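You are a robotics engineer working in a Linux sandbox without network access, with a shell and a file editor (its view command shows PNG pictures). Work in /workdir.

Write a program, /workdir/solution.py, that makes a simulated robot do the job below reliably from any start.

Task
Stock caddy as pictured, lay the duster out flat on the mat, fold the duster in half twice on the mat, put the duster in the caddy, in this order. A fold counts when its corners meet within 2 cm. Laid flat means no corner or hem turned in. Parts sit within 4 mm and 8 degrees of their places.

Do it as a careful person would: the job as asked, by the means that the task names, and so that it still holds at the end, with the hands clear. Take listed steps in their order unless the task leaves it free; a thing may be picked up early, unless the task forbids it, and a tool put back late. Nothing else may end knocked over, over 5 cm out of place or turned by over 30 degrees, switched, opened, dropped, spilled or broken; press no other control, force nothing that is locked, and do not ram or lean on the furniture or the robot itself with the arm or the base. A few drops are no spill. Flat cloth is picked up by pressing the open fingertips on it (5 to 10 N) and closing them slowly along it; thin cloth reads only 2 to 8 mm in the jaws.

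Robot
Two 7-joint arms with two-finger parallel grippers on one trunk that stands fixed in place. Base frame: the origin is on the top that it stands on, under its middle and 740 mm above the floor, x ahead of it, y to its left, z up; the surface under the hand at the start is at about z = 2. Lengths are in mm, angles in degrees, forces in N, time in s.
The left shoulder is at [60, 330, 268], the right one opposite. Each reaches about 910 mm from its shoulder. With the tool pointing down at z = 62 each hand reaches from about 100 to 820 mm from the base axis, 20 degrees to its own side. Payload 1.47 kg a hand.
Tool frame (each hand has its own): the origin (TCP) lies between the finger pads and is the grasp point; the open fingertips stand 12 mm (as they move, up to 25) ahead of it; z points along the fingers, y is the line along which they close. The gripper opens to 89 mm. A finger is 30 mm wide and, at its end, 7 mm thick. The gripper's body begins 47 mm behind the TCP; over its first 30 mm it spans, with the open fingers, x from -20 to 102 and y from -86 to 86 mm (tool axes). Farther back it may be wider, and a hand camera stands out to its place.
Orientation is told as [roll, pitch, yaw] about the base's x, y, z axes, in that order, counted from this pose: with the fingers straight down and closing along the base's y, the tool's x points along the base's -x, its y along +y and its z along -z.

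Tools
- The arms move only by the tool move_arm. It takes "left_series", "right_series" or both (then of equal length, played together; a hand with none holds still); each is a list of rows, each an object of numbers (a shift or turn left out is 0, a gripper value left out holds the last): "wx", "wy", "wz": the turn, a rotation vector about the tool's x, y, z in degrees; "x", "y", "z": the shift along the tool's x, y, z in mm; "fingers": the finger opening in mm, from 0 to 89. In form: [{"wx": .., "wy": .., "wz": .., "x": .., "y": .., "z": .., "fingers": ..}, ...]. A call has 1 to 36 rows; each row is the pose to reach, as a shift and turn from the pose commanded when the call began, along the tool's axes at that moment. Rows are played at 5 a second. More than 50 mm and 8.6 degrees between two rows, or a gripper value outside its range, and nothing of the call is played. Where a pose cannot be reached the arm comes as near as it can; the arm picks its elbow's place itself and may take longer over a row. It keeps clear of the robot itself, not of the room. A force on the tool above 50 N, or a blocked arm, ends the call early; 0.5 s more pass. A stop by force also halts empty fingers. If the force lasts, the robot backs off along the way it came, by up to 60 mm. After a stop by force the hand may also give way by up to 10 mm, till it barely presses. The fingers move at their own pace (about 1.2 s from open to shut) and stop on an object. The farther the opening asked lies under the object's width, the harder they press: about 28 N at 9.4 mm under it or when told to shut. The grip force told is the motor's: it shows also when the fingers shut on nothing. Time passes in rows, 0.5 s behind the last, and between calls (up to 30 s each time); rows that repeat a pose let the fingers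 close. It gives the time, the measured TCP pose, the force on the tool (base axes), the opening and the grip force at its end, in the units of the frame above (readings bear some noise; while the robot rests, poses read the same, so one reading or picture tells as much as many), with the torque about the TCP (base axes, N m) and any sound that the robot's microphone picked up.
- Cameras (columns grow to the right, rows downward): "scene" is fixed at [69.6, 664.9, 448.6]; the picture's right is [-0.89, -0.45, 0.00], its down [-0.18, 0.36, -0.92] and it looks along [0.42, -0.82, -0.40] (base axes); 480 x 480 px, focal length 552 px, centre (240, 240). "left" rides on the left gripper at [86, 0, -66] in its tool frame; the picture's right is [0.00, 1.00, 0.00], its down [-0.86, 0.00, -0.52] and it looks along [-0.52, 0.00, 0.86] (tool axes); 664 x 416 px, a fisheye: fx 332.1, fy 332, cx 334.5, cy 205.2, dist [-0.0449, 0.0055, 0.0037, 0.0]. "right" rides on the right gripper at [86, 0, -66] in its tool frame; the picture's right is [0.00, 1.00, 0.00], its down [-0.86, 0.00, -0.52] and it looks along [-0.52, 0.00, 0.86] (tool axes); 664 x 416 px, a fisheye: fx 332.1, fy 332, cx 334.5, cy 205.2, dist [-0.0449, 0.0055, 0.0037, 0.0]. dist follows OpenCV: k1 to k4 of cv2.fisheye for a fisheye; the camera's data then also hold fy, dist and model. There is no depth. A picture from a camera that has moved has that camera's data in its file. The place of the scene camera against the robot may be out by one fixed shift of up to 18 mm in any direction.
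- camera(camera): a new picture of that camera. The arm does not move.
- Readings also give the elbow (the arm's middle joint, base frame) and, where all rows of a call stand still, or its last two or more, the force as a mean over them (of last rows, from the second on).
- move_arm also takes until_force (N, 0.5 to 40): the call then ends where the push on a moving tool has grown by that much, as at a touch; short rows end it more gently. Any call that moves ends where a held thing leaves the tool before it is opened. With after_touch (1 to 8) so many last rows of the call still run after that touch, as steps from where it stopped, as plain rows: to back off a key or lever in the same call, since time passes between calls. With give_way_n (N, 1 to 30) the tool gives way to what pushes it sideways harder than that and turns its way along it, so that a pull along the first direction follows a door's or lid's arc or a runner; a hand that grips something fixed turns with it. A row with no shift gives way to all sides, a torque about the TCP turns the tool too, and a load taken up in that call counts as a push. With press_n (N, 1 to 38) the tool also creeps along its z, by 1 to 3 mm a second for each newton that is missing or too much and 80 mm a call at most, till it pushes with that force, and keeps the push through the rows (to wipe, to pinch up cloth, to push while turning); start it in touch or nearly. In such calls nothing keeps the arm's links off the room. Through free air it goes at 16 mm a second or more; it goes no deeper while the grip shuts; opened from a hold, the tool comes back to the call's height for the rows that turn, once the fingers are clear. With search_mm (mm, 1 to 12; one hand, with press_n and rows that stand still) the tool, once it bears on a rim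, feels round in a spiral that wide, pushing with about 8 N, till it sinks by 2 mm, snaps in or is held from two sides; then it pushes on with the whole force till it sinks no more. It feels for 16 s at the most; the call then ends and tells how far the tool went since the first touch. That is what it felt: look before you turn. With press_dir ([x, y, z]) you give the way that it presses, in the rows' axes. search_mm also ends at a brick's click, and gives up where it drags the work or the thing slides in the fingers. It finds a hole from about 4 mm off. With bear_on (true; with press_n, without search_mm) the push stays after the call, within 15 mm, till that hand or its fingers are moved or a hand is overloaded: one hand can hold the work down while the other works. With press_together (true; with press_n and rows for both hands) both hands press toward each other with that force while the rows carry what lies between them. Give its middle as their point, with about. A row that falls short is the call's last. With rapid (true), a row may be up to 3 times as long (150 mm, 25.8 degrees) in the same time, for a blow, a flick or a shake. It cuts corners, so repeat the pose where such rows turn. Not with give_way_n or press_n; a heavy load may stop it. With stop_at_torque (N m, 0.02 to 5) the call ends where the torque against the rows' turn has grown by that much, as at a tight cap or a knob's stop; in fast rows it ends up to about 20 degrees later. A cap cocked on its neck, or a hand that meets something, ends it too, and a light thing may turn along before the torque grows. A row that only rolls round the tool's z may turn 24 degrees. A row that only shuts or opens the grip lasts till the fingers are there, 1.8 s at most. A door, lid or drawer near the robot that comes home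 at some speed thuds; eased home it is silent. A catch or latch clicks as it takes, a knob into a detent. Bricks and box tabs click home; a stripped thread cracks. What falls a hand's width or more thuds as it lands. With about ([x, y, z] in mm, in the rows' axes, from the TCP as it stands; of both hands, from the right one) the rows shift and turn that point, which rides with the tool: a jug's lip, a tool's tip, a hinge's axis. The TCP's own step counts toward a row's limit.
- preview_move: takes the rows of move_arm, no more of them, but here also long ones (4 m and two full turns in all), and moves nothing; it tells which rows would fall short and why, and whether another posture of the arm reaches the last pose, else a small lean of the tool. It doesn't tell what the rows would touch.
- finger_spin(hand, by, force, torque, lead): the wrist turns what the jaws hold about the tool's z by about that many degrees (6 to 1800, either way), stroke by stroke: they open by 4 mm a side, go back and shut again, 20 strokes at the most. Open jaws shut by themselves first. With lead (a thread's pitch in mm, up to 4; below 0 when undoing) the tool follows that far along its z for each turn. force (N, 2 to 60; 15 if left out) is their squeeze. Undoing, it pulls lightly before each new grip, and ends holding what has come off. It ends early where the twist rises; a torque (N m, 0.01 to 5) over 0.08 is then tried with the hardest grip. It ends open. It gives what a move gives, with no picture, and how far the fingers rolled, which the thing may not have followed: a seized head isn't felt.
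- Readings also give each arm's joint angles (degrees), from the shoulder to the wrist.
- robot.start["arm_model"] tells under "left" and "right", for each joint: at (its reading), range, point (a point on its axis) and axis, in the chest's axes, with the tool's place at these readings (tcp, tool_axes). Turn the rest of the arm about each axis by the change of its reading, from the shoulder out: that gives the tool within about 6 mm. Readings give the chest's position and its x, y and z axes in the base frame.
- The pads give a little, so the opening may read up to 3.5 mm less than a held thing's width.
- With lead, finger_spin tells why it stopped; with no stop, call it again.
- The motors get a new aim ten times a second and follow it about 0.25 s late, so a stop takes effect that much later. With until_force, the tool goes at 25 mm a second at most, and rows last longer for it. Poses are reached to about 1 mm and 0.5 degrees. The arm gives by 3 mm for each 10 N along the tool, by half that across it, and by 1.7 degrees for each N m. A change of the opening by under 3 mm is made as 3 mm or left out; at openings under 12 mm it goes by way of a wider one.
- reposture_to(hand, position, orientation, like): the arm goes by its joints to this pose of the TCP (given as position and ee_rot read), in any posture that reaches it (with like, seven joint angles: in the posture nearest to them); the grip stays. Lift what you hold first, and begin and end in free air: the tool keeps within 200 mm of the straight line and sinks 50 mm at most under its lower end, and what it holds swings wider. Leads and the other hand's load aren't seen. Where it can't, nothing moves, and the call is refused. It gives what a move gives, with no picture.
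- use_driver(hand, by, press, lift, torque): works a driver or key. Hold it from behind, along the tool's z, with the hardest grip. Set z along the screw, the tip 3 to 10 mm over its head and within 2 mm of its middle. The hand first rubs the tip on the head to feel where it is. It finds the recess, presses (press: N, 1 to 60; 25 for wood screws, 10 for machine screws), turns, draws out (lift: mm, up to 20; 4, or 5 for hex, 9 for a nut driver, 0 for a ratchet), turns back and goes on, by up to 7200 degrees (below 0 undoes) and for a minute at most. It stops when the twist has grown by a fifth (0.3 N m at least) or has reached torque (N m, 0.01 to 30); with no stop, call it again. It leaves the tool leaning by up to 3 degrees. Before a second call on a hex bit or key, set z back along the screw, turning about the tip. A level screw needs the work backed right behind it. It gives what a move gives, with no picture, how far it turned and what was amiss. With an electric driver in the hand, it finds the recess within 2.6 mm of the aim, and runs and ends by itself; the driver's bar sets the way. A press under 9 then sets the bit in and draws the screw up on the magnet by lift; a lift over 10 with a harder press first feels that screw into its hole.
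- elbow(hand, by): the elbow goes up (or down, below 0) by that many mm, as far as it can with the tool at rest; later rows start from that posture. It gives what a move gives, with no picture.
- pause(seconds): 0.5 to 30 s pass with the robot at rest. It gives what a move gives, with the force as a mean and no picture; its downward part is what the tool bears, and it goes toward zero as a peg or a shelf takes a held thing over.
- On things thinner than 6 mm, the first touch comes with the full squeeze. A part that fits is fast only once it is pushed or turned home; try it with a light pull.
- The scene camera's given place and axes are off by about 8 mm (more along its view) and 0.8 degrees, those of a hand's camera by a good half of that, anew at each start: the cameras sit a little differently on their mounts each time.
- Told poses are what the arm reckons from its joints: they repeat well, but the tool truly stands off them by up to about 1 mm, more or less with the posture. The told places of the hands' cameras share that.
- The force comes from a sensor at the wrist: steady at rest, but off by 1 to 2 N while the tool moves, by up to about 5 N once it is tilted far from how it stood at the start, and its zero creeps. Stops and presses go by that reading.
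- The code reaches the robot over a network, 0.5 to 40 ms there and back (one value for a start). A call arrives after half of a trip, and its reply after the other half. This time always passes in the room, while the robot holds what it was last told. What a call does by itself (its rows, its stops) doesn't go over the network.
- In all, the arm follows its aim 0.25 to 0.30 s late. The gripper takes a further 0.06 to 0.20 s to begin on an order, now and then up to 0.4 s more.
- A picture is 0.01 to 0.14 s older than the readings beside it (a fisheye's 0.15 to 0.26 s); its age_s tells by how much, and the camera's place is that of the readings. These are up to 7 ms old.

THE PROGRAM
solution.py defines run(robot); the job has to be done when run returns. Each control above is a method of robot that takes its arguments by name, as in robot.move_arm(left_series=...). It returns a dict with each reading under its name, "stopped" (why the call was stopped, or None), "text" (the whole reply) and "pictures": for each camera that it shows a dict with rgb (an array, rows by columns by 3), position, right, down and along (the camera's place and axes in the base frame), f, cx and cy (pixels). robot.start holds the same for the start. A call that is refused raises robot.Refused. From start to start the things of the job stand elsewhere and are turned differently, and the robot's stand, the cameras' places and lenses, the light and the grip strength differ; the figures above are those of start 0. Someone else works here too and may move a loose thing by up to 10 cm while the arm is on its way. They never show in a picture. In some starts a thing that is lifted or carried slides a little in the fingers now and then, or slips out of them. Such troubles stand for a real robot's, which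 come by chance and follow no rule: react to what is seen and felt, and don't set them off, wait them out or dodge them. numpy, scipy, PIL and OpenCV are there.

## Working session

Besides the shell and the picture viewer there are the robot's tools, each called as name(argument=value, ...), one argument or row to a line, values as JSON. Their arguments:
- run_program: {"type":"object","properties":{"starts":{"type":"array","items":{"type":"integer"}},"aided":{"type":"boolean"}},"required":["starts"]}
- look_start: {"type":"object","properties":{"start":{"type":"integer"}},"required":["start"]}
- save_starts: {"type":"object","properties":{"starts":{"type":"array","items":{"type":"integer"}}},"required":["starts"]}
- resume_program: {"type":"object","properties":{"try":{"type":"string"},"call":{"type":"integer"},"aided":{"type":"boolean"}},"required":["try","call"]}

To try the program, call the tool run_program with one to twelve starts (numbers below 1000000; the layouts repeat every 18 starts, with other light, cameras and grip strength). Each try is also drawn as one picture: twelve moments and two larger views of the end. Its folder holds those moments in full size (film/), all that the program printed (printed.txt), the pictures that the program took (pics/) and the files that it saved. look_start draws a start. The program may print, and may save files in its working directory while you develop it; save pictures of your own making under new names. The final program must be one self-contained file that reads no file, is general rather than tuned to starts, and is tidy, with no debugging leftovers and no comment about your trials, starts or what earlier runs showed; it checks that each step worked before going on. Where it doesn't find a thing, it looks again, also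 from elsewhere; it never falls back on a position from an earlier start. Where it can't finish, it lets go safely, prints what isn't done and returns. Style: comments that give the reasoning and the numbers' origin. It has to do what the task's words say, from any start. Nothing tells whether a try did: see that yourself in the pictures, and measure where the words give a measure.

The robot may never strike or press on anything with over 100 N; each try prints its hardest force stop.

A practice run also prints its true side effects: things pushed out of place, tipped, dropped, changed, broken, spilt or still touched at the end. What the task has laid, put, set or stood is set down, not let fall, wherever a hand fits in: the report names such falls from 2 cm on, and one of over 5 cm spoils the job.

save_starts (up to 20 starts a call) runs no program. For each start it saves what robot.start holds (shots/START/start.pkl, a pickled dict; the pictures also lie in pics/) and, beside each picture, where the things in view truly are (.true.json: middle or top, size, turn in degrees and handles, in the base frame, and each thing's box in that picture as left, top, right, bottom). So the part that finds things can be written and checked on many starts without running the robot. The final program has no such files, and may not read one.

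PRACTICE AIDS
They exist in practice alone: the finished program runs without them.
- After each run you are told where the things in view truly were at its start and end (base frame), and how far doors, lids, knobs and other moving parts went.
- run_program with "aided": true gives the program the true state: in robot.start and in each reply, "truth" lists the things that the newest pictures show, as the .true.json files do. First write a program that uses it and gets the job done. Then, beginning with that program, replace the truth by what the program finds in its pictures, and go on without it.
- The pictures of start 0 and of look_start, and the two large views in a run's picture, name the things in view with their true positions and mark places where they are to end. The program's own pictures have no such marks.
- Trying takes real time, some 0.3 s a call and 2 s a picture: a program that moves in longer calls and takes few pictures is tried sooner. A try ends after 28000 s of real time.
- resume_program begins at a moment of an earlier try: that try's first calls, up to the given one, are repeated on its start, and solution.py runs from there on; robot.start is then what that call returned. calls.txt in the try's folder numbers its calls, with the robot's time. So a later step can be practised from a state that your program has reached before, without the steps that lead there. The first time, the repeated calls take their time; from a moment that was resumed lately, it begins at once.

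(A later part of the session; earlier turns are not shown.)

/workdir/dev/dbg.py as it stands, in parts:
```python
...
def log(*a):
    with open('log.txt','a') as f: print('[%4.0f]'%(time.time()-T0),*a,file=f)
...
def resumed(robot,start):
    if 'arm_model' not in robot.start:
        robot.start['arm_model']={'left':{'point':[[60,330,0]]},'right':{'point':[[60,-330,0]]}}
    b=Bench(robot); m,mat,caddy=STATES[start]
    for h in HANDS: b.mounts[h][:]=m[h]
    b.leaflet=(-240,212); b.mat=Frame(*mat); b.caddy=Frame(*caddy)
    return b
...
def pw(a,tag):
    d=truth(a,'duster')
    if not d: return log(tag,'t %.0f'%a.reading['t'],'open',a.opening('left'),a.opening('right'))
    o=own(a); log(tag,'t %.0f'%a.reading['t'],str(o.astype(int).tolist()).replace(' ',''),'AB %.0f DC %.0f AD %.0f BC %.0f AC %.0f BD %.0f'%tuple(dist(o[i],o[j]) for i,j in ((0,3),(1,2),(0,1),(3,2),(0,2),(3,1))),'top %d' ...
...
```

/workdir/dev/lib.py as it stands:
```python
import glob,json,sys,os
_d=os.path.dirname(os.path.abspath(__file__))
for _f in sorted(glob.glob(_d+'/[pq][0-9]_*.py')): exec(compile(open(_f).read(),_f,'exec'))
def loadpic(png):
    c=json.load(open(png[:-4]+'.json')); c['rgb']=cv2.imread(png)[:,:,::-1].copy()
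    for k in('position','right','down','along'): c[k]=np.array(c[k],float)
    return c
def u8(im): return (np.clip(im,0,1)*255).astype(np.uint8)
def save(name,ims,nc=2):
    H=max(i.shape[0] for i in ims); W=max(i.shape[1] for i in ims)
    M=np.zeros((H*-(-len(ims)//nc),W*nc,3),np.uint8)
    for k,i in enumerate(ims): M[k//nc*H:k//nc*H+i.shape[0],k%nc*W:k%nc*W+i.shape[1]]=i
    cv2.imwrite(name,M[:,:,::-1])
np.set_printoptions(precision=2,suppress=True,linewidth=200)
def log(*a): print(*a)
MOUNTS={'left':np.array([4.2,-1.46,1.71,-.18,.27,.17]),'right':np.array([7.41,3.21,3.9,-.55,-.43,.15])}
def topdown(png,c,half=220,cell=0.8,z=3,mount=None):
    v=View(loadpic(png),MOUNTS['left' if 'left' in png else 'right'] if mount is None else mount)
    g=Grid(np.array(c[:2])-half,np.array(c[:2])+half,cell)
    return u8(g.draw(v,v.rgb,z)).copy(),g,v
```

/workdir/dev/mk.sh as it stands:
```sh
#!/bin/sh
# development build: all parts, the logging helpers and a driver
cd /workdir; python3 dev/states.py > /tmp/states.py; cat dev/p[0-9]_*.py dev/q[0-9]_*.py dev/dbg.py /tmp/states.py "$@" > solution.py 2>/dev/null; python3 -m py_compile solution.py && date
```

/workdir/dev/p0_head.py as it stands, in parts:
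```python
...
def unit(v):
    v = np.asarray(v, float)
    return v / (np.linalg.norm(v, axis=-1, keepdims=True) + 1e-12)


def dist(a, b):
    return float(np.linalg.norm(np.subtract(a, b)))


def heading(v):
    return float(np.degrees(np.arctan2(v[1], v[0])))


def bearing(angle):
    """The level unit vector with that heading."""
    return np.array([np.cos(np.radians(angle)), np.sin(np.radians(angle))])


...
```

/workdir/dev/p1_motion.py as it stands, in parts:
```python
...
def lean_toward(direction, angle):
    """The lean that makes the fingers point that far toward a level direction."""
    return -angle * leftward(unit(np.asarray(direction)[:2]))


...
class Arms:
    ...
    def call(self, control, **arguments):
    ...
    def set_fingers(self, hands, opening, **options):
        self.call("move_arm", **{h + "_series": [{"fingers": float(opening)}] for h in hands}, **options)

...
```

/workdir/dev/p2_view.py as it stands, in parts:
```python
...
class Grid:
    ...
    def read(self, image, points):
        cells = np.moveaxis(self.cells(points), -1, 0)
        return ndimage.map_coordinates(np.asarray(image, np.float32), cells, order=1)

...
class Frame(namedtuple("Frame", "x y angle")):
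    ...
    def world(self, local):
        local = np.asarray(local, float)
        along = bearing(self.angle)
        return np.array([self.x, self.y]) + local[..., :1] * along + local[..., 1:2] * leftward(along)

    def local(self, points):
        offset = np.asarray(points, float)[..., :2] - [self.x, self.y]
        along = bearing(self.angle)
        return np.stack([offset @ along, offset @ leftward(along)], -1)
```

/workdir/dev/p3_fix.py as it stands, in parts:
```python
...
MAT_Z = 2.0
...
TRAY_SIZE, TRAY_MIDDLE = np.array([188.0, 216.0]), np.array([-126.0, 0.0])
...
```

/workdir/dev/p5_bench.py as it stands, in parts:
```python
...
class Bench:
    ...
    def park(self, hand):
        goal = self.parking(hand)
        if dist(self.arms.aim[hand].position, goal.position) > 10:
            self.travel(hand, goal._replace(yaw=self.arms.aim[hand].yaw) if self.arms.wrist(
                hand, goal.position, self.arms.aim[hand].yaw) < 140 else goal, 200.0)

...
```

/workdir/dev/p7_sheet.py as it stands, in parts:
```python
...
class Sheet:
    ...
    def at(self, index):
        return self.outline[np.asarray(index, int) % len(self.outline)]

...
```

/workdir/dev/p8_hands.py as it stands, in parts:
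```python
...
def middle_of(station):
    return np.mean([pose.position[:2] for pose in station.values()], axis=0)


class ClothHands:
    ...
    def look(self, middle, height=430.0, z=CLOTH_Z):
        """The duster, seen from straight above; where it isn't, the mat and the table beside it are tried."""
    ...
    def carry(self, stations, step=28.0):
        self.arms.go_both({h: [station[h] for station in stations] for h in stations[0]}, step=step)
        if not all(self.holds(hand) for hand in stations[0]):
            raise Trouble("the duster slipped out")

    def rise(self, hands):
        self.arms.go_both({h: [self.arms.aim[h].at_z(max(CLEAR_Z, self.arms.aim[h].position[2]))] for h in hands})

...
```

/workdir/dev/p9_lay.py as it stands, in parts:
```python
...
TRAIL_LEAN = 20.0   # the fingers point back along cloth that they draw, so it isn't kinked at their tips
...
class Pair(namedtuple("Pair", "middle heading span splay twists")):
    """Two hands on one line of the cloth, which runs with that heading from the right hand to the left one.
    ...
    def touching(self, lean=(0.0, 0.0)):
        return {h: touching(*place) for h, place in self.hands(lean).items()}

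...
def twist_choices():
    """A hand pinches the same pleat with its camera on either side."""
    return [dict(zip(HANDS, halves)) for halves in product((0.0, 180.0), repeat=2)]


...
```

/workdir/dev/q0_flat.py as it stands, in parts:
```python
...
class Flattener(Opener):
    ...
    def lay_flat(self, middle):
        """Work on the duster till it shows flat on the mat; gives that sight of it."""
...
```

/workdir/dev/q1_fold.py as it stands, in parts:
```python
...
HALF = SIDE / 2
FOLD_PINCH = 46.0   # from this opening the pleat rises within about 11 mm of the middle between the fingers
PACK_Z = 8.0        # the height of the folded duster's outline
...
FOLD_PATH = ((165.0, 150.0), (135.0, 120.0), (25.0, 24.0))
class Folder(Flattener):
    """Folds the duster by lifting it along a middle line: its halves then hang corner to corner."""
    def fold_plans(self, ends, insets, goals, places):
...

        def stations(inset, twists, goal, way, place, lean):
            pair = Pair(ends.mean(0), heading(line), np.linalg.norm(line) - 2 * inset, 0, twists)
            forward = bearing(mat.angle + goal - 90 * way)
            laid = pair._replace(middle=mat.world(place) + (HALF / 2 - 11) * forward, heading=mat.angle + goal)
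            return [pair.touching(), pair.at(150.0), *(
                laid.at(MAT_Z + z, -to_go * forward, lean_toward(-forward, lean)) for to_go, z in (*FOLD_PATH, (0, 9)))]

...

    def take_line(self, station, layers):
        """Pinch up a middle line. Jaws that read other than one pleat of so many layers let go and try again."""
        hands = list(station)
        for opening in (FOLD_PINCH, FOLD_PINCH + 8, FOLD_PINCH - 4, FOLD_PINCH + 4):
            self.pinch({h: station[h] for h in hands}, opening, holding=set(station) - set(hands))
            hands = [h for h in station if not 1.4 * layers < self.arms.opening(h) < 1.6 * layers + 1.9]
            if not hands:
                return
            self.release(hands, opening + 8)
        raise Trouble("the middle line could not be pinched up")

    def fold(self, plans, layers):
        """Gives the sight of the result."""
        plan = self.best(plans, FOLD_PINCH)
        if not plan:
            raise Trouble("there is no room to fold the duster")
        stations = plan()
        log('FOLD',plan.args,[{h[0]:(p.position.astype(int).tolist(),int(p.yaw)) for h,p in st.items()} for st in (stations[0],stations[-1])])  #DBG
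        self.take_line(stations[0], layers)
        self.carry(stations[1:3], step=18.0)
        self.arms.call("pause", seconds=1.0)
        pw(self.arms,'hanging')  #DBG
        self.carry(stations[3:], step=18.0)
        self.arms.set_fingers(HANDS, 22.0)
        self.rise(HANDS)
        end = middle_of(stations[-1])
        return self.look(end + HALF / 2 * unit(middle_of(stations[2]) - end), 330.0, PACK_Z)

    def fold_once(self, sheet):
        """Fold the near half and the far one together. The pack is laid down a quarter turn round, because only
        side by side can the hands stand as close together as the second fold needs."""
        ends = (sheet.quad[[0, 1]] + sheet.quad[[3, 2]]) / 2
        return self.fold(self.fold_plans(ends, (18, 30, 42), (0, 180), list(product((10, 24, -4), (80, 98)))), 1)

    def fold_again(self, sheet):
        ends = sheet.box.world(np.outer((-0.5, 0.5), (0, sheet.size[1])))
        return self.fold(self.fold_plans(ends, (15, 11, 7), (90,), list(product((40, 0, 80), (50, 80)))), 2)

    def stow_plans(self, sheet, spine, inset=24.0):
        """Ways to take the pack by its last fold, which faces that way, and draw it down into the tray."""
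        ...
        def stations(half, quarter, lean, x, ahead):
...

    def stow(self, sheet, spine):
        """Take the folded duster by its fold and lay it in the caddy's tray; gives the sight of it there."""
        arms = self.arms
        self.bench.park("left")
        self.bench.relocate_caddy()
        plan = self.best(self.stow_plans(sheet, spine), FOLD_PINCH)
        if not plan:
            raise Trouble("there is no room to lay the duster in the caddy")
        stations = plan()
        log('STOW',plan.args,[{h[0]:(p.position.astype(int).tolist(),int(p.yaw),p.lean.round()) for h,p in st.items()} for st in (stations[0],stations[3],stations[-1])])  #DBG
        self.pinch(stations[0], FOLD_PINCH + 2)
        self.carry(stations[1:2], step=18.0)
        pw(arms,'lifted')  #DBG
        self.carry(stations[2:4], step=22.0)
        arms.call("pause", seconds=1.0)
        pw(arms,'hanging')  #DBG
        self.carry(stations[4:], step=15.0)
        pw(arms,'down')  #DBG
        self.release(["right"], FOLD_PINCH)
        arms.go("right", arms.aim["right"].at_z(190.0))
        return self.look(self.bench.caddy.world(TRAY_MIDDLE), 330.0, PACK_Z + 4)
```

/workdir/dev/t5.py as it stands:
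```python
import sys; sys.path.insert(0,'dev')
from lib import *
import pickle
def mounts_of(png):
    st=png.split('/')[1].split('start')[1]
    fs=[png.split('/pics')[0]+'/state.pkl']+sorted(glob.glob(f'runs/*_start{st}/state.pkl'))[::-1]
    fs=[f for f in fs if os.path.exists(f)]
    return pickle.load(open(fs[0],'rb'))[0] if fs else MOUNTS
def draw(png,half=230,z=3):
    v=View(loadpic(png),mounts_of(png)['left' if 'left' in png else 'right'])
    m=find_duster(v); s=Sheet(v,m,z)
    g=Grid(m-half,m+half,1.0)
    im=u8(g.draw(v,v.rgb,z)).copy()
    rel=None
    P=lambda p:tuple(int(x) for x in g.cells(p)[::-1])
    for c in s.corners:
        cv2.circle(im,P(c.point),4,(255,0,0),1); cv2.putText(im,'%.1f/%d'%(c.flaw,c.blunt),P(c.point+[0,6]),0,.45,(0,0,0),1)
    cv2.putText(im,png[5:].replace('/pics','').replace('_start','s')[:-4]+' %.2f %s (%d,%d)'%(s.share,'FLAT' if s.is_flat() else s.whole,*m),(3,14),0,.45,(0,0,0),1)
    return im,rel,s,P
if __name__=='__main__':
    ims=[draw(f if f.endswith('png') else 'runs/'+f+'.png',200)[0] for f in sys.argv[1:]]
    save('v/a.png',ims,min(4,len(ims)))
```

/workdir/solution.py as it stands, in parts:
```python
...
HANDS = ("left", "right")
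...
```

```bash
cd /workdir; cat dev/p9_lay.py dev/q0_flat.py; cat dev/t10.py dev/t11.py dev/t12.py
```

```text
# ---------------------------------------------------------------------------------------------
# Opening the duster
# ---------------------------------------------------------------------------------------------

TRAIL_LEAN = 20.0   # the fingers point back along cloth that they draw, so it isn't kinked at their tips
HEM_SPAN = SIDE - 2 * INSET
FLAP = 13.0         # a hem pinched at the inset hangs this far out of the jaws
HANG_Z = 335.0      # held beside two corners, the cloth hangs 245 mm down; held anyhow, up to this much
HANG_AT = np.array([335.0, 90.0])  # here it can be turned round clear of the leaflet and the arms
TO_MAT = -90        # the course from the free part of the table to the mat

# A place to pinch, the corner of the outline that it lies in if there is a clean one, and what it promises.
Hold = namedtuple("Hold", "point tip corner merit")


class Pair(namedtuple("Pair", "middle heading span splay twists")):
    """Two hands on one line of the cloth, which runs with that heading from the right hand to the left one.

    They lean apart by `splay` to make room for their wrists; `twists` are their yaws less the heading.
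    """

    def hands(self, lean):
        along = bearing(self.heading)
        return {h: (self.middle + side * self.span / 2 * along, self.heading + self.twists[h],
                    np.add(lean, lean_toward(-side * along, self.splay))) for h, side in SIDES.items()}

    def touching(self, lean=(0.0, 0.0)):
        return {h: touching(*place) for h, place in self.hands(lean).items()}

    def at(self, z, shift=(0.0, 0.0), lean=(0.0, 0.0)):
        return {h: tips_at(point + shift, z, yaw, tilt) for h, (point, yaw, tilt) in self.hands(lean).items()}

    def lifted(self):
        """The pair as it is carried: with some slack, and less the 15 mm a side that splayed fingers stand inward."""
        return self._replace(span=0.95 * (self.span - 30 * (self.splay > 0)))


def twist_choices():
    """A hand pinches the same pleat with its camera on either side."""
    return [dict(zip(HANDS, halves)) for halves in product((0.0, 180.0), repeat=2)]


class Opener(ClothHands):
    """Opens the heap.

    Hung taut from two places and drawn down over the table, the cloth shows its own corners at the tail end.
    Hung from two of those, it lies open.
    """

    tail = None  # the direction in which the part that hung lowest was laid

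    def take(self, station, inward):
        """Pinch the cloth up; a hand that stays empty tries again, wider and farther inside."""
        empty = self.pinch(station)
        if empty:
            self.release(empty)
            again = {h: station[h].moved(at_height(8 * unit(inward - station[h].position[:2]), 0.0)) for h in empty}
            self.pinch(again, PINCH + 14, holding=set(station) - set(empty))
        if not all(self.holds(hand, FIRM_PLEAT) for hand in station):
            raise Trouble("the fingers came up empty")

    def holds_on(self, sheet):
        corners = [corner for corner in sheet.corners if corner.flaw < 3.0]
        places = [(corner.point, corner) for corner in corners]
        places += [(tip, None) for tip in sheet.tips() if all(dist(tip, corner.point) > 30 for corner in corners)]
        for tip, corner in places:
            merit = 0.8 * min(3.5 - corner.flaw, 2.5) if corner else 0.0
            if self.tail is not None and sheet.share < 0.9:
                way = sheet.outline @ self.tail
                merit += 2.0 * (tip @ self.tail - way.min()) / np.ptp(way)
            yield Hold(sheet.inside(tip, INSET), tip, corner, merit)

    def trail_plans(self, sheet):
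        """Ways to hang the duster from one hand and draw it away from the robot, beside the leaflet."""
        back = lean_toward((-1, 0), TRAIL_LEAN)

        def stations(hand, grip, quarter, far, lane):
            yaw = wrap(180 + quarter, self.arms.mid_yaw(hand, np.array([350, lane])))
            return [{hand: pose} for pose in (
                grip, grip.at_z(150), tips_at((180, lane), 375, yaw, back), tips_at((190, lane), 330, yaw, back),
                tips_at((far - 70, lane), 35, yaw, back / 2), tips_at((far, lane), 8, yaw))]

        for hold in self.holds_on(sheet):
            # In a heap no corner looks clean; what sticks out farthest is most likely one.
            merit = dist(hold.tip, sheet.middle) / 20 + hold.merit / 4 + hold.point[0] / 80
            inward = heading(sheet.middle - hold.point)
            for hand, quarter, lean, far, aside in product(HANDS, (0, 180), (0, 14, -14), (560, 510), (0, 50)):
                grip = touching(hold.point, inward + quarter, lean_toward(bearing(inward), lean))
                lane = max(self.bench.mat.y + self.bench.leaflet[1] + 60, 70) + aside
                plan = partial(stations, hand, self.arms.unwound(hand, grip), quarter, far, lane)
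                yield merit + far / 100 - aside / 100 - abs(lean) / 20, plan, plan

    def trail(self, sheet):
        plan = self.best(self.trail_plans(sheet))
        if not plan:
            raise Trouble("no hand can get at the duster")
        stations = plan()
        log('TRAIL',[{h:(p.position.astype(int).tolist(),int(p.yaw)) for h,p in st.items()} for st in (stations[0],stations[-1])])  #DBG
        self.take(stations[0], sheet.middle)
        self.tail = None
        self.carry(stations[1:3])
        self.arms.call("pause", seconds=0.5)
        pw(self.arms,'hanging')  #DBG
        self.carry(stations[3:])
        self.release(stations[0])
        self.tail = np.array([-1.0, 0.0])
        return middle_of(stations[-1]) + 110 * self.tail

    def lift_stations(self, pair, goal):
        """From the pinch up to where the duster hangs free, with its line turned to the heading `goal`."""
        turn_by = wrap(goal - pair.heading)
        pair = pair._replace(heading=goal - turn_by)
        return [pair.touching(), pair.lifted().at(130.0), *(
            pair.lifted()._replace(heading=pair.heading + share * turn_by).at(
                130 + share * (HANG_Z - 130), share * (HANG_AT - pair.middle))
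            for share in (1 / 3, 2 / 3, 1))]

    def pair_merit(self, sheet, first, second):
        """How likely two holds are the ends of a hem that has the cloth on its left."""
        span, outward = dist(first.point, second.point), -leftward(unit(second.point - first.point))
        # What lies right of the line ends up as a flap; where it reaches far, the line is likely a diagonal.
        flap = sheet.share_beyond(first.point + INSET * outward, outward)
        across = np.interp(((sheet.outline - first.point) @ outward).max(), (40, 65), (0, 1))
        too_long = max(dist(first.tip, second.tip) - SIDE - 4, span - HEM_SPAN - 18, 0)
        if span < 88 or flap > min(0.35 * sheet.share, 0.2):
            return None
        return first.merit + second.merit + min(span, HEM_SPAN) / 60 - min(too_long / 8, 4) - 12 * flap - 2 * across

    def pair_plans(self, sheet):
        """Ways to take the duster in both hands, with the course on which it is then laid."""
        for first, second in permutations(self.holds_on(sheet), 2):
            merit, line = self.pair_merit(sheet, first, second), second.point - first.point
            if merit is None:
                continue
            # A pleat runs along the hem where that shows, and else along the line.
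            hems = first.corner and first.corner.ahead, second.corner and -second.corner.behind
            in_line = [hem is not None and hem @ unit(line) > 0.7 for hem in hems]
            slants = [wrap(heading(hem) - heading(line)) if fits else 0.0 for hem, fits in zip(hems, in_line)]
            # Hung from both ends of a hem it will come down open; so then it is laid toward the mat.
            whole_hem = all(in_line) and sheet.share > 0.6 and abs(dist(first.tip, second.tip) - SIDE + 10) < 22
            for way, halves, splay, to_mat in product((1, -1), twist_choices(), (0, 8, 16, 24), {False, whole_hem}):
                twists = {h: halves[h] + slant for h, slant in zip(("right", "left")[::way], slants)}
                pair = Pair(first.point + line / 2, heading(way * line), np.linalg.norm(line), splay, twists)
                course = TO_MAT if to_mat else 90 - 90 * way
                turn_by = abs(wrap(course + 90 * way - pair.heading))
                if turn_by < 125 and (not to_mat or self.can_lay_on_mat(way, halves["left"], halves["right"])):
                    # A camera between the hands leaves fewer ways to lay the cloth down.
                    cramped = 0.3 * ((halves["left"] == 0) + (halves["right"] != 0))
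                    yield (merit + 2 * to_mat - splay / 16 - turn_by / 200 - cramped,
                           partial(self.lift_stations, pair, course + 90 * way), (pair, way, course))

    @cache
    def can_lay_on_mat(self, way, *twists):
        pair = Pair(HANG_AT, TO_MAT + 90 * way, HEM_SPAN + 8, 0, dict(zip(HANDS, twists)))
        return bool(self.best(self.lay_plans(pair, TO_MAT)))

    def lay_places(self, course):
        """Where a lay may end, with the merit of each place."""
        mat = self.bench.mat
        if course == TO_MAT:
            # A hem that lies on the table can't be drawn up the mat's edge, so it is put down beyond that.
            for x, over in product((20, 5, -10), (110, 85, 60)):
                yield over / 100 + x / 60, mat.world((x, MAT_SIZE[1] / 2 - over))
        else:
            for x, y in product(range(200, 560, 30), mat.y + np.arange(160, 500, 35)):
                # Both hands get at all four corners if its middle comes to lie near (400, 80).
                if (astray := (x, y) - 115 * bearing(course) - (400, 80))[0] ** 2 < 80 ** 2:
                    yield -np.linalg.norm(astray * (2, 1)) / 150, np.array([x, y])

    def lay_plans(self, pair, course):
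        """Ways to draw the hanging duster down over the table, with room for its tail."""
        forward = bearing(course)
        back, ahead = lean_toward(-forward, TRAIL_LEAN), lean_toward(forward, 15.0)

        def stations(laid, travel, lean):
            # It comes down as fast as the hands go forward, and is then drawn on for what way is left.
            drop = min(travel - 25, 250 if abs(pair.span - HEM_SPAN) < 20 else 305)
            path = ((-travel, HANG_Z, lean * back), (5 - travel, drop, lean * back),
                    (drop - travel - 24, FLAP + 16, lean * back), (0, FLAP + 12, ahead),
                    # Dragged on, the flap would be turned in; so the hands come down backward, which turns it out.
                    (0, FLAP + 4, ahead), (-FLAP, 9, 0 * ahead))
            return [pair.at(HANG_Z), *(laid.at(z, x * forward, tilt) for x, z, tilt in path)]

        for (merit, end), travel, lean, splay in product(self.lay_places(course), (340, 310, 285), (1, 0),
                                                         {0, 16, pair.splay}):
            # The tail needs room, and so does the stretching of the hem afterward.
            area = [end + x * forward + side * (pair.span / 2 + wider) * leftward(forward)
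                    for x, wider in ((25 - travel, 0), (75 * (course != TO_MAT), 45 * (course == 0)))
                    for side in (-1, 1)]
            if self.bench.room(at_height(area, 0.0)) > 0:
                plan = partial(stations, pair._replace(middle=end, splay=splay), travel, lean)
                yield merit + travel / 70 + lean / 3 - splay / 12, plan, plan

    def lay(self, pair, way, course, sheet):
        stations = self.lift_stations(pair, course + 90 * way)
        log('PAIR way %d course %d span %.0f splay %d'%(way,course,pair.span,pair.splay),{h:(p.position[:2].astype(int).tolist(),int(p.yaw),near(self.arms,p.position)) for h,p in stations[0].items()})  #DBG
        self.take(stations[0], sheet.middle)
        self.tail = None
        self.carry(stations[1:])
        span = pair.lifted().span
        span += self.tauten(340.0 - span)
        pw(self.arms,'hanging')  #DBG
        # Now that the line is taut, the pleats run along it.
        twists = {h: 180.0 * np.round(twist / 180) for h, twist in pair.twists.items()}
        plan = self.best(self.lay_plans(Pair(HANG_AT, course + 90 * way, span, pair.splay, twists), course))
        if not plan:
            raise Trouble("there is no room to lay the duster down")
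        stations = plan()
        log('  lay',[{h[0]:p.position.astype(int).tolist() for h,p in st.items()} for st in (stations[1],stations[-1])])  #DBG
        self.carry(stations[1:2])
        self.arms.call("pause", seconds=0.7)
        self.carry(stations[2:5])
        self.carry(stations[5:], step=6.0)
        self.release(HANDS)
        self.tail = -bearing(course)
        return middle_of(stations[-1]) + 100 * self.tail

    def open_further(self, sheet):
        """One step toward an open duster; gives about where it then lies. A heap is too small for two hands."""
        plan = self.best(self.pair_plans(sheet)) if self.tail is not None or sheet.share > 0.3 else None
        return self.lay(*plan, sheet) if plan else self.trail(sheet)


# ---------------------------------------------------------------------------------------------
# Laying the duster flat on the mat
# ---------------------------------------------------------------------------------------------

class Flattener(Opener):
    """Takes the last ridges out of the open duster and draws it onto the mat."""

    def place(self):
        """Where its middle is to lie: near the mat's, but with its corner clear of the right arm's column."""
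        corner = self.bench.mat.world((-SIDE / 2, -SIDE / 2))
        return self.bench.mat.world(np.full(2, np.clip(110 - self.arms.radius("right", corner), 6, 24)))

    def on_mat(self, points):
        return (np.abs(self.bench.mat.local(points)) < MAT_SIZE / 2 - 3).all()

    def stretch_plans(self, sheet, hem):
        """Ways to press on both corners of a hem and draw them out and apart, till they face the other two."""
        corners = np.roll(sheet.quad, -hem, axis=0)
        # A corner may have no more than its flap free, so the fingertips stand at its very edge.
        points = [sheet.inside(corner + 14 * unit(far - corner), 7.0) for corner, far in (corners[:2], corners[1::-1])]
        along = unit(corners[2] - corners[3])
        forward = -leftward(along)

        def stations(way, twists, hem_middle, lean):
            line = way * (points[1] - points[0])
            start = Pair(np.mean(points, axis=0), heading(line), np.linalg.norm(line), 0, twists)
            angle = wrap(heading(way * along), start.heading)
            # The fingers end 10 mm farther apart than the hem lets them, slipping on it, so that it is taut.
            end = Pair(hem_middle - 7 * forward, angle, SIDE - 28 + 10, 0,
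                       {h: twist + start.heading - angle for h, twist in twists.items()})
            return [pair.touching(lean_toward(forward, lean)) for pair in (start, end)]

        for way, twists, drag, lean in product((1, -1), twist_choices(), (30, 20, 10, 3), (0, 15)):
            hem_middle = corners[2:].mean(0) + (SIDE + drag) * forward
            if drag < 5 or not self.on_mat(sheet.outline) or self.on_mat(hem_middle + 4 * forward):
                plan = partial(stations, way, twists, hem_middle, lean)
                yield drag / 10 - lean / 20, plan, plan

    def stretch(self, sheet, hem):
        """Gives where the duster then lies, or None if the hands have no room for it."""
        plan = self.best(self.stretch_plans(sheet, hem), 0.0)
        log('STRETCH',hem,plan and [{h[0]:p.position[:2].astype(int).tolist() for h,p in st.items()} for st in plan()])  #DBG
        if not plan:
            return None
        self.slide(*plan())
        return middle_of(plan()[1]) - SIDE / 2 * bearing(90 * hem)

    def draw_plans(self, sheet):
        """Ways to draw the open duster toward its place. Drawn from straight ahead of its middle, it doesn't turn."""
        def room(shift):
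            return self.bench.room(at_height(sheet.outline[::20] + shift, 0.0))

        whole = self.place() - sheet.box[:2]
        least = min(room(0), room(whole), 3) - 3
        toward_arm = self.arms.base["right"] - self.place()
        for shift in whole * list(product((1, 0.6, 0), (1, 0.6, 0.3, 0))):
            # The way along x counts double: there is more room for it before the duster is beside an arm.
            gain = np.abs(shift) @ (2, 1) / (np.abs(whole) @ (2, 1))
            if gain < 0.15 or min(room(share * shift) for share in np.linspace(0, 1, 9)) < least:
                continue
            ahead = shift / np.abs(Frame(0, 0, sheet.box.angle).local(shift)).max()
            for lead, hand, yaw, lean in product((120, 95, 70), HANDS, range(0, 360, 60), (0, 20)):
                start = touching(sheet.middle + lead * ahead, yaw, lean_toward(toward_arm, lean))
                start = self.arms.unwound(hand, start)
                stations = [{hand: start}, {hand: start.moved(at_height(shift, 0.0))}]
                merit = 2 * gain + lead / 30 - lean / 60 - abs(start.yaw - self.arms.aim[hand].yaw) / 600
                yield merit, stations.copy, stations

    def draw(self, sheet):
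        """Gives where the duster then lies, or None if it can't be drawn onto the mat as it is.

        Its right hem has to be on the mat already. The mat's edge turns out what is tucked under behind that.
        """
        leading = self.bench.mat.local(sheet.quad[[0, 3]])[:, 1].max()
        if self.on_mat(sheet.outline) or leading > MAT_SIZE[1] / 2 - 8 or not (sheet.sharp[0] and sheet.sharp[3]):
            return None
        stations = self.best(self.draw_plans(sheet), 0.0)
        log('DRAW',stations and [{h[0]:p.position[:2].astype(int).tolist() for h,p in st.items()} for st in stations])  #DBG
        if not stations:
            return None
        self.slide(*stations)
        return sheet.middle + middle_of(stations[1]) - middle_of(stations[0])

    def smooth(self, sheet):
        """Stretch and draw the duster that was just laid, for as long as that may help; gives the last sight of it.

        Stretching takes out ridges, which cost up to a quarter of its area, but nothing that is turned in.
        """
        untried, draws = set(range(4)), 0
        head = None if self.tail is None else round(heading(-self.tail) / 90) % 4
        while not (sheet.is_flat() and self.on_mat(sheet.outline)):
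            middle = self.stretch(sheet, head) if head is not None and sheet.share > 0.75 else None
            untried, head = untried - {head}, None
            if middle is None and sheet.share > 0.88 and draws < 3 and (middle := self.draw(sheet)) is not None:
                untried, draws = set(range(4)), draws + 1
            while middle is None and untried and sheet.share > 0.85 and self.on_mat(sheet.middle):
                # A hem is drawn taut itself, and less firmly the two that it pulls along.
                short = np.maximum(SIDE - 8 - sheet.hems, 0)
                hem = max(untried, key=lambda k: short[k] + 0.7 * (short[k - 1] + short[k - 3]))
                untried.remove(hem)
                middle = self.stretch(sheet, hem)
            if middle is None:
                break
            sheet = self.look(middle)
        return sheet

    def lay_flat(self, middle):
        """Work on the duster till it shows flat on the mat; gives that sight of it."""
        for _ in range(9):
            try:
                sheet = self.smooth(self.look(middle))
                if sheet.is_flat() and self.on_mat(sheet.outline):
                    return sheet
                middle = sheet.middle
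                middle = self.open_further(sheet)
            except Trouble as why:
                print(f"Trying again: {why}")
                log('TROUBLE',why)  #DBG
                self.set_down()
        raise Trouble("the duster would not lie flat on the mat")


# feasibility of all cloth plans for each place of the mat
import sys; sys.path.insert(0,'dev')
from t5 import *
import time
class R:
    def __init__(s,st): s.start=pickle.load(open(f'shots/{st}/start.pkl','rb'))
class Fake(Sheet):
    def __init__(s,c,ang=0,size=(274,274)):
        s.box=Frame(*c,ang); s.size=np.array(size,float); s.middle=np.array(c,float); s.share=0.98
        s.quad=s.box.world(np.array([(1,-1),(1,1),(-1,1),(-1,-1)])*s.size/2); s.outline=Sheet.evenly(np.vstack([np.linspace(s.quad[k],s.quad[(k+1)%4],200) for k in range(4)]))
        s.grid=Grid(s.middle-300,s.middle+300,1.); s.mask=(np.abs(s.box.local(s.grid.points))<s.size/2).all(-1); s.depth=ndimage.distance_transform_edt(s.mask)
        s.corners=s.find_corners(); s.sharp=[True]*4
def D(st): return {h[0]:(*p.position.astype(int).tolist(),int(p.yaw),int(np.linalg.norm(p.lean))) for h,p in st.items()}
def hems(f,s):
    out={}
    plans=list(f.pair_plans(s))
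    for k in range(4):
        mid=(s.quad[k]+s.quad[(k+1)%4])/2
        t=time.time(); pl=f.best([p for p in plans if dist(p[2][0].middle,mid)<40])
        out['flnr'[k]]=pl and (pl[1],pl[2],pl[0].splay)
    return out
if __name__=='__main__':
  for mat in ((347,-150),(347,-250),(297,-200),(297,-250),(247,-200)):
    b=Bench(R(0)); b.leaflet=(-240,212); b.mat=Frame(*mat,0); b.caddy=Frame(mat[0]+67,mat[1]-325,0); f=Folder(b); print('MAT',mat)
    if 'lay' in sys.argv:
      for way,course in ((1,0),(-1,180),(1,-90),(-1,-90)):
        out=[]
        for tw in twist_choices():
            t=time.time(); pl=f.best(f.lay_plans(Pair(HANG_AT,course+90*way,238.,0,tw),course))
            out.append(pl and (*pl.args[0].middle.astype(int).tolist(),pl.args[0].splay,*pl.args[1:],'%.1fs'%(time.time()-t)))
        print(' lay',way,course,*out)
        ok=[o for o in out[2:]+out[:2] if o]
        if not ok: continue
        c=np.array(ok[0][:2])-95*bearing(course); s=Fake(c)
        print('   stretch',[(pl:=f.best(f.stretch_plans(s,w),0.)) and (pl.args[0],pl.args[3]) for w in range(4)],'next',hems(f,s))
        if course==-90:
            for k in range(4):
                t=time.time(); st=f.best(f.draw_plans(s),0.)
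                print('   draw %.1fs'%(time.time()-t),c.round(),st and (D(st[0]),D(st[1])))
                if not st: break
                c=c+middle_of(st[1])-middle_of(st[0]); s=Fake(c)
                if f.on_mat(s.outline): break
    if 'fold' in sys.argv:
      s=Fake(f.place()); print(' stretch',[bool(f.best(f.stretch_plans(s,w),0.)) for w in range(4)],'next',hems(f,s))
      def fold(plans,layers):
          t=time.time(); pl=f.best(plans,46.)
          if not pl: print(' fold',layers,None); return None
          st=pl(); print(' fold',layers,pl.args,D(st[0]),D(st[2]),D(st[-1]),'%.0f %.1fs'%(f.leeway(st,46.),time.time()-t)); return pl.args
      f.fold=fold
      A=f.fold_once(s)
      if not A: continue
      A=f.fold_again(Fake(b.mat.world(A[4]),0,(274,137)))
      if not A: continue
      pl=f.best(f.stow_plans(Fake(b.mat.world(A[4]),0,(137,137)),bearing(A[2]-90*A[3])),46.); print(' stow',pl and (pl.args,D(pl()[0]),D(pl()[3]),D(pl()[-1]),'%.0f'%f.leeway(pl(),46.)))
import sys; sys.path.insert(0,'dev')
from t10 import *
def parts(f,stations,opening):
    a=f.arms; out=[]
    wound = {h: a.unwound(h, pose).yaw - pose.yaw for h, pose in stations[0].items()}
    for i,(p,q) in enumerate(zip(stations,stations[1:])):
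      for sh in np.linspace(0,1,5):
        st={h:p[h].toward(q[h],sh) for h in p}
        out.append((a.gap(**{h: st.get(h, f.bench.parking(h)) for h in HANDS}),'gap',i+sh))
        for h,pose in st.items():
            pts=hand_points(pose,opening)
            out+=[(a.ease(h,pose),h[0]+'ease',i+sh),(f.bench.room(pts),h[0]+'room',i+sh),(f.bench.caddy_room(pts),h[0]+'caddy',i+sh),(WRIST_RANGE-abs(pose.yaw+wound[h]-a.mid_yaw(h,pose.position)),h[0]+'wrist',i+sh)]
    best={}
    for v,n,i in sorted(out):
        best.setdefault(n,(round(v),i))
    return min(out)[0],{k:v for k,v in best.items() if v[0]<15}
def bench(mat):
    b=Bench(R(0)); b.leaflet=(-240,212); b.mat=Frame(*mat,0); b.caddy=Frame(mat[0]+67,mat[1]-325,0); return b,Folder(b)
if __name__=='__main__':
  for mat in ((297,-250),(247,-200),(347,-250)):
    b,f=bench(mat); s=Fake(f.place()); print(mat,f.place())
    ends=(s.quad[[0,1]]+s.quad[[3,2]])/2
    R_=[]
    for m,st,pl in f.fold_plans(ends,(18,),(0,180,45,135),[(10,90),(22,90)]):
        R_.append((*parts(f,st(),46.),pl.args))
    for r in sorted(R_,key=lambda r:-r[0])[:4]+sorted([r for r in R_ if r[2][2] in(0,180)],key=lambda r:-r[0])[:5]: print('  ',round(r[0]),r[1],r[2])
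import sys; sys.path.insert(0,'dev')
from t11 import *
for mat in ((247,-200),):
    b,f=bench(mat); s=Fake(f.place()); print(mat,f.place())
    ends=(s.quad[[0,1]]+s.quad[[3,2]])/2
    R_=[]
    for m,st,pl in f.fold_plans(ends,(30,42),(0,180),[(10,98),(24,98),(-4,98)]):
        R_.append((*parts(f,st(),46.),pl.args))
    for r in sorted(R_,key=lambda r:-r[0])[:14]: print('  ',round(r[0]),{k:(v[0],float(v[1])) for k,v in r[1].items()},*r[2][:1],*r[2][1].values(),*r[2][2:])
```

```bash
cd /workdir; python3 - <<'E'
import re
s=open('dev/q1_fold.py').read()
old=s[s.index("        def stations(inset, twists, goal, way, place, lean):"):s.index("    def take_line")]
new='''        def stations(inset, twists, goal, way, place, lean, detour):
            pair = Pair(ends.mean(0), heading(line), np.linalg.norm(line) - 2 * inset, 0, twists)
            forward = bearing(mat.angle + goal - 90 * way)
            laid = pair._replace(middle=mat.world(place) + (HALF / 2 - 11) * forward, heading=mat.angle + goal)
            across, turn_by = laid.middle - FOLD_PATH[0][0] * forward - pair.middle, laid.heading - pair.heading
            turning = [pair._replace(heading=pair.heading + share * turn_by).at(
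                MAT_Z + FOLD_PATH[0][1], share * across + (detour * (share > 0), 0)) for share in (0, 0.25, 0.5, 0.75)]
            return [pair.touching(), *turning, *(
                laid.at(MAT_Z + z, -to_go * forward, lean_toward(-forward, lean)) for to_go, z in (*FOLD_PATH, (0, 9)))]

        for inset, twists, goal, way, place, lean, detour in product(insets, twist_choices(), goals, (1, -1), places,
                                                                     (TRAIL_LEAN, 10, 0), (0, 35)):
            plan = partial(stations, inset, twists, goal, way, place, lean, detour)
            yield lean / 20 - insets.index(inset) / 2 - dist(place, places[0]) / 100 - detour / 200, plan, plan

'''
s=s.replace(old,new)
old=s[s.index("        self.carry(stations[1:3], step=18.0)\n        self.arms.call"):s.index("    def fold_once")]
new='''        self.carry(stations[1:-3], step=18.0)
        self.arms.call("pause", seconds=1.0)
        pw(self.arms,'hanging')  #DBG
        self.carry(stations[-3:], step=18.0)
        self.arms.set_fingers(HANDS, 22.0)
        self.rise(HANDS)
        self.tail = unit(middle_of(stations[-4]) - middle_of(stations[-1]))
        return self.look(middle_of(stations[-1]) + HALF / 2 * self.tail, 330.0, PACK_Z)

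'''
s=s.replace(old,new)
s=s.replace('''    def stow(self, sheet, spine):''','''    def stow(self, sheet):''').replace("self.stow_plans(sheet, spine), FOLD_PINCH","self.stow_plans(sheet, -self.tail), FOLD_PINCH")
open('dev/q1_fold.py','w').write(s)
E
cat dev/t5.py | head -20; python3 dev/t10.py fold
```

```text
import sys; sys.path.insert(0,'dev')
from lib import *
import pickle
def mounts_of(png):
    st=png.split('/')[1].split('start')[1]
    fs=[png.split('/pics')[0]+'/state.pkl']+sorted(glob.glob(f'runs/*_start{st}/state.pkl'))[::-1]
    fs=[f for f in fs if os.path.exists(f)]
    return pickle.load(open(fs[0],'rb'))[0] if fs else MOUNTS
def draw(png,half=230,z=3):
    v=View(loadpic(png),mounts_of(png)['left' if 'left' in png else 'right'])
    m=find_duster(v); s=Sheet(v,m,z)
    g=Grid(m-half,m+half,1.0)
    im=u8(g.draw(v,v.rgb,z)).copy()
    rel=None
    P=lambda p:tuple(int(x) for x in g.cells(p)[::-1])
    for c in s.corners:
        cv2.circle(im,P(c.point),4,(255,0,0),1); cv2.putText(im,'%.1f/%d'%(c.flaw,c.blunt),P(c.point+[0,6]),0,.45,(0,0,0),1)
    cv2.putText(im,png[5:].replace('/pics','').replace('_start','s')[:-4]+' %.2f %s (%d,%d)'%(s.share,'FLAT' if s.is_flat() else s.whole,*m),(3,14),0,.45,(0,0,0),1)
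    return im,rel,s,P
if __name__=='__main__':
MAT (347, -150)
 stretch [True, True, True, False] next {'f': (1, 0, 0), 'l': (1, 0, 0), 'n': None, 'r': None}
 fold 1 (18, {'left': 0.0, 'right': 0.0}, 180, 1, (-4, 80), 20.0, 0) {'l': (353, -25, 28, 90, 0), 'r': (353, -263, 28, 90, 0)} {'l': (304, -42, 177, 112, 0), 'r': (396, -262, 177, 112, 0)} {'l': (224, -3, 34, 180, 19), 'r': (462, -3, 34, 180, 19)} 9 4.8s
 fold 2 (7, {'left': 180.0, 'right': 0.0}, 90, 1, (40, 50), 20.0, 0) {'l': (343, -8, 28, 270, 0), 'r': (343, -131, 28, 90, 0)} {'l': (327, -16, 177, 270, 0), 'r': (327, -139, 177, 90, 0)} {'l': (453, -38, 34, 270, 19), 'r': (453, -161, 34, 90, 19)} 13 2.3s
 stow ((0, -90, 15, -8, 10), {'r': (431, -100, 28, -90, 0)}, {'r': (280, -410, 193, -180, 14)}, {'r': (280, -523, 45, -180, 0)}, '10')
MAT (347, -250)
 stretch [True, True, True, False] next {'f': (1, -90, 16), 'l': (-1, 180, 0), 'n': (-1, 180, 24), 'r': None}
 fold 1 (30, {'left': 180.0, 'right': 180.0}, 0, -1, (-4, 80), 20.0, 0) {'l': (353, -137, 28, 270, 0), 'r': (353, -351, 28, 270, 0)} {'l': (391, -153, 177, 247, 0), 'r': (309, -351, 177, 247, 0)} {'l': (450, -103, 34, 180, 19), 'r': (236, -103, 34, 180, 19)} 17 2.7s
 fold 2 (7, {'left': 180.0, 'right': 0.0}, 90, 1, (40, 80), 20.0, 0) {'l': (343, -108, 28, 270, 0), 'r': (343, -231, 28, 90, 0)} {'l': (327, -108, 177, 270, 0), 'r': (327, -231, 177, 90, 0)} {'l': (453, -108, 34, 270, 19), 'r': (453, -231, 34, 90, 19)} 12 2.7s
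 stow ((180, -90, 15, 0, 10), {'r': (431, -170, 28, -270, 0)}, {'r': (288, -510, 193, -360, 14)}, {'r': (288, -623, 45, -360, 0)}, '22')
MAT (297, -200)
 stretch [True, True, False, False] next {'f': (1, -90, 16), 'l': (1, 0, 0), 'n': None, 'r': None}
 fold 1 (30, {'left': 180.0, 'right': 180.0}, 0, -1, (-4, 80), 20.0, 35) {'l': (306, -83, 28, 270, 0), 'r': (306, -297, 28, 270, 0)} {'l': (379, -100, 177, 247, 0), 'r': (297, -298, 177, 247, 0)} {'l': (400, -53, 34, 180, 19), 'r': (186, -53, 34, 180, 19)} 16 4.1s
 fold 2 (11, {'left': 180.0, 'right': 0.0}, 90, 1, (40, 50), 20.0, 0) {'l': (293, -62, 28, 270, 0), 'r': (293, -177, 28, 90, 0)} {'l': (277, -70, 177, 270, 0), 'r': (277, -185, 177, 90, 0)} {'l': (403, -92, 34, 270, 19), 'r': (403, -207, 34, 90, 19)} 5 2.4s
 stow ((180, -90, 15, 0, 10), {'r': (381, -150, 28, -270, 0)}, {'r': (238, -460, 193, -360, 14)}, {'r': (238, -573, 45, -360, 0)}, '21')
MAT (297, -250)
 stretch [True, True, False, False] next {'f': (1, -90, 16), 'l': (-1, 180, 0), 'n': None, 'r': None}
 fold 1 (30, {'left': 180.0, 'right': 180.0}, 0, -1, (10, 98), 20.0, 35) {'l': (303, -137, 28, 270, 0), 'r': (303, -351, 28, 270, 0)} {'l': (379, -149, 177, 247, 0), 'r': (298, -346, 177, 247, 0)} {'l': (414, -85, 34, 180, 19), 'r': (200, -85, 34, 180, 19)} 7 7.0s
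 fold 2 (11, {'left': 180.0, 'right': 0.0}, 90, 1, (40, 50), 20.0, 0) {'l': (307, -94, 28, 270, 0), 'r': (307, -209, 28, 90, 0)} {'l': (287, -106, 177, 270, 0), 'r': (287, -221, 177, 90, 0)} {'l': (403, -142, 34, 270, 19), 'r': (403, -257, 34, 90, 19)} 4 2.8s
 stow ((180, -90, 15, 0, 10), {'r': (381, -200, 28, -270, 0)}, {'r': (238, -510, 193, -360, 14)}, {'r': (238, -623, 45, -360, 0)}, '22')
MAT (247, -200)
 stretch [True, True, False, False] next {'f': (1, 0, 0), 'l': None, 'n': None, 'r': None}
 fold 1 (30, {'left': 180.0, 'right': 180.0}, 0, -1, (10, 98), 20.0, 35) {'l': (271, -69, 28, 270, 0), 'r': (271, -283, 28, 270, 0)} {'l': (343, -85, 177, 247, 0), 'r': (261, -283, 177, 247, 0)} {'l': (364, -35, 34, 180, 19), 'r': (150, -35, 34, 180, 19)} 2 7.3s
 fold 2 (11, {'left': 180.0, 'right': 0.0}, 90, 1, (40, 50), 20.0, 0) {'l': (257, -44, 28, 270, 0), 'r': (257, -159, 28, 90, 0)} {'l': (237, -56, 177, 270, 0), 'r': (237, -171, 177, 90, 0)} {'l': (353, -92, 34, 270, 19), 'r': (353, -207, 34, 90, 19)} 2 2.6s
 stow ((180, -90, 15, 0, 10), {'r': (331, -150, 28, -270, 0)}, {'r': (188, -460, 193, -360, 14)}, {'r': (188, -573, 45, -360, 0)}, '20')
```

```bash
cd /workdir; cat > dev/d4.py <<'E'
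def drive(robot):
    b=resumed(robot,4); a=b.arms; f=Folder(b)
    s=f.lay_flat(np.array([380.,-62])); log('FLAT',a.reading['t'])
    s=f.fold_once(s); log('FOLDED1',a.reading['t'],s.size)
    s=f.fold_again(s); log('FOLDED2',a.reading['t'],s.size)
    s=f.stow(s); log('STOWED',a.reading['t'],s.size,b.caddy.local(s.box[:2])-TRAY_MIDDLE)
    for h in HANDS: b.park(h)
E
sh dev/mk.sh dev/d4.py; cat dev/cl.sh dev/states.py
```

```text
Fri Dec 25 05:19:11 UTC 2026
#!/bin/sh
# the cloth part of logs, short
for r in "$@"; do echo "== $r"; grep -A900 STOCKED runs/$r/log.txt | grep -v "level\|squared\|hanging\|released\|taut\|  lay " | sed 's/^\[ *[0-9]*\] //; s/AB [0-9]* DC.*top/top/; s/ open .*//' | cut -c1-${W:-170}; done
import glob,pickle
S={0:({'left':[4.2,-1.46,1.71,-.18,.27,.17],'right':[7.41,3.21,3.9,-.55,-.43,.15]},(347,-150,0),(410,-484,0))}
for f in sorted(glob.glob('/workdir/runs/*/state.pkl')):
    st=int(f.split('start')[1].split('/')[0])
    if st==0: continue
    m,a,c=pickle.load(open(f,'rb'))
    S[st]=({h:[round(float(x),3) for x in v] for h,v in m.items()},tuple(round(float(x),2) for x in a),tuple(round(float(x),2) for x in c))
print('STATES =',S)
```

resume_program(
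  try="054_start4",
  call=312,
  aided=true,
)

```text
start 4: the program ran to its end; ended at 962 s after 121 calls; force stops 0; side effects: none; picture: runs/058_start4/film.png
truly, at the start (base frame, mm): screen spray middle [639.0, 163.0, 58.0], turned 112.0 degrees; swab tube middle [412.0, 263.0, 45.0], turned 108.0 degrees; air blower middle [398.0, 18.0, 54.0], turned -117.0 degrees; keyboard brush middle [681.0, 22.0, 48.0], turned 88.0 degrees; putty pot middle [487.0, 105.0, 30.0], turned 70.0 degrees; duster middle [248.0, 19.0, 16.0], its own corners [[351.0, 48.0, 1.0], [299.0, -10.0, 20.0], [159.0, -67.0, 1.0], [164.0, 65.0, 16.0]], 26% lying open; mat top [347.0, -250.0, 2.0], turned -90.0 degrees; caddy top [288.0, -575.0, 4.0], turned -90.0 degrees; leaflet middle [646.0, -270.0, 133.0], turned -90.0 degrees; caddy middle [317.0, -575.0, 15.0], turned -90.0 degrees; red t-shirt middle [348.0, 487.0, 30.0], its own corners (two of the hem, then the upper outer ends) [[313.0, 498.0, 2.0], [323.0, 556.0, 2.0], [304.0, 519.0, 23.0], [383.0, 487.0, 2.0]], the middle of its top edge [381.0, 551.0, 2.0], 21% lying open
truly, at the end (base frame, mm): screen spray middle [415.0, -486.0, 62.0], turned 82.0 degrees; swab tube middle [413.0, -529.0, 49.0], turned 78.0 degrees; air blower middle [415.0, -579.0, 58.0], turned -146.0 degrees; keyboard brush middle [415.0, -627.0, 52.0], turned 58.0 degrees; putty pot middle [414.0, -668.0, 34.0], turned 40.0 degrees; duster middle [290.0, -594.0, 12.0], its own corners [[220.0, -531.0, 5.0], [220.0, -541.0, 5.0], [217.0, -535.0, 11.0], [236.0, -527.0, 8.0]], 24% lying open; mat top [347.0, -250.0, 2.0], turned -90.0 degrees; caddy top [288.0, -575.0, 4.0], turned -90.0 degrees; red t-shirt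 middle [348.0, 487.0, 30.0], its own corners (two of the hem, then the upper outer ends) [[313.0, 498.0, 2.0], [323.0, 556.0, 2.0], [304.0, 519.0, 23.0], [383.0, 487.0, 2.0]], the middle of its top edge [381.0, 551.0, 2.0], 21% lying open; caddy middle [317.0, -575.0, 15.0], turned -90.0 degrees; leaflet middle [645.0, -276.0, 133.0], turned -90.0 degrees
```

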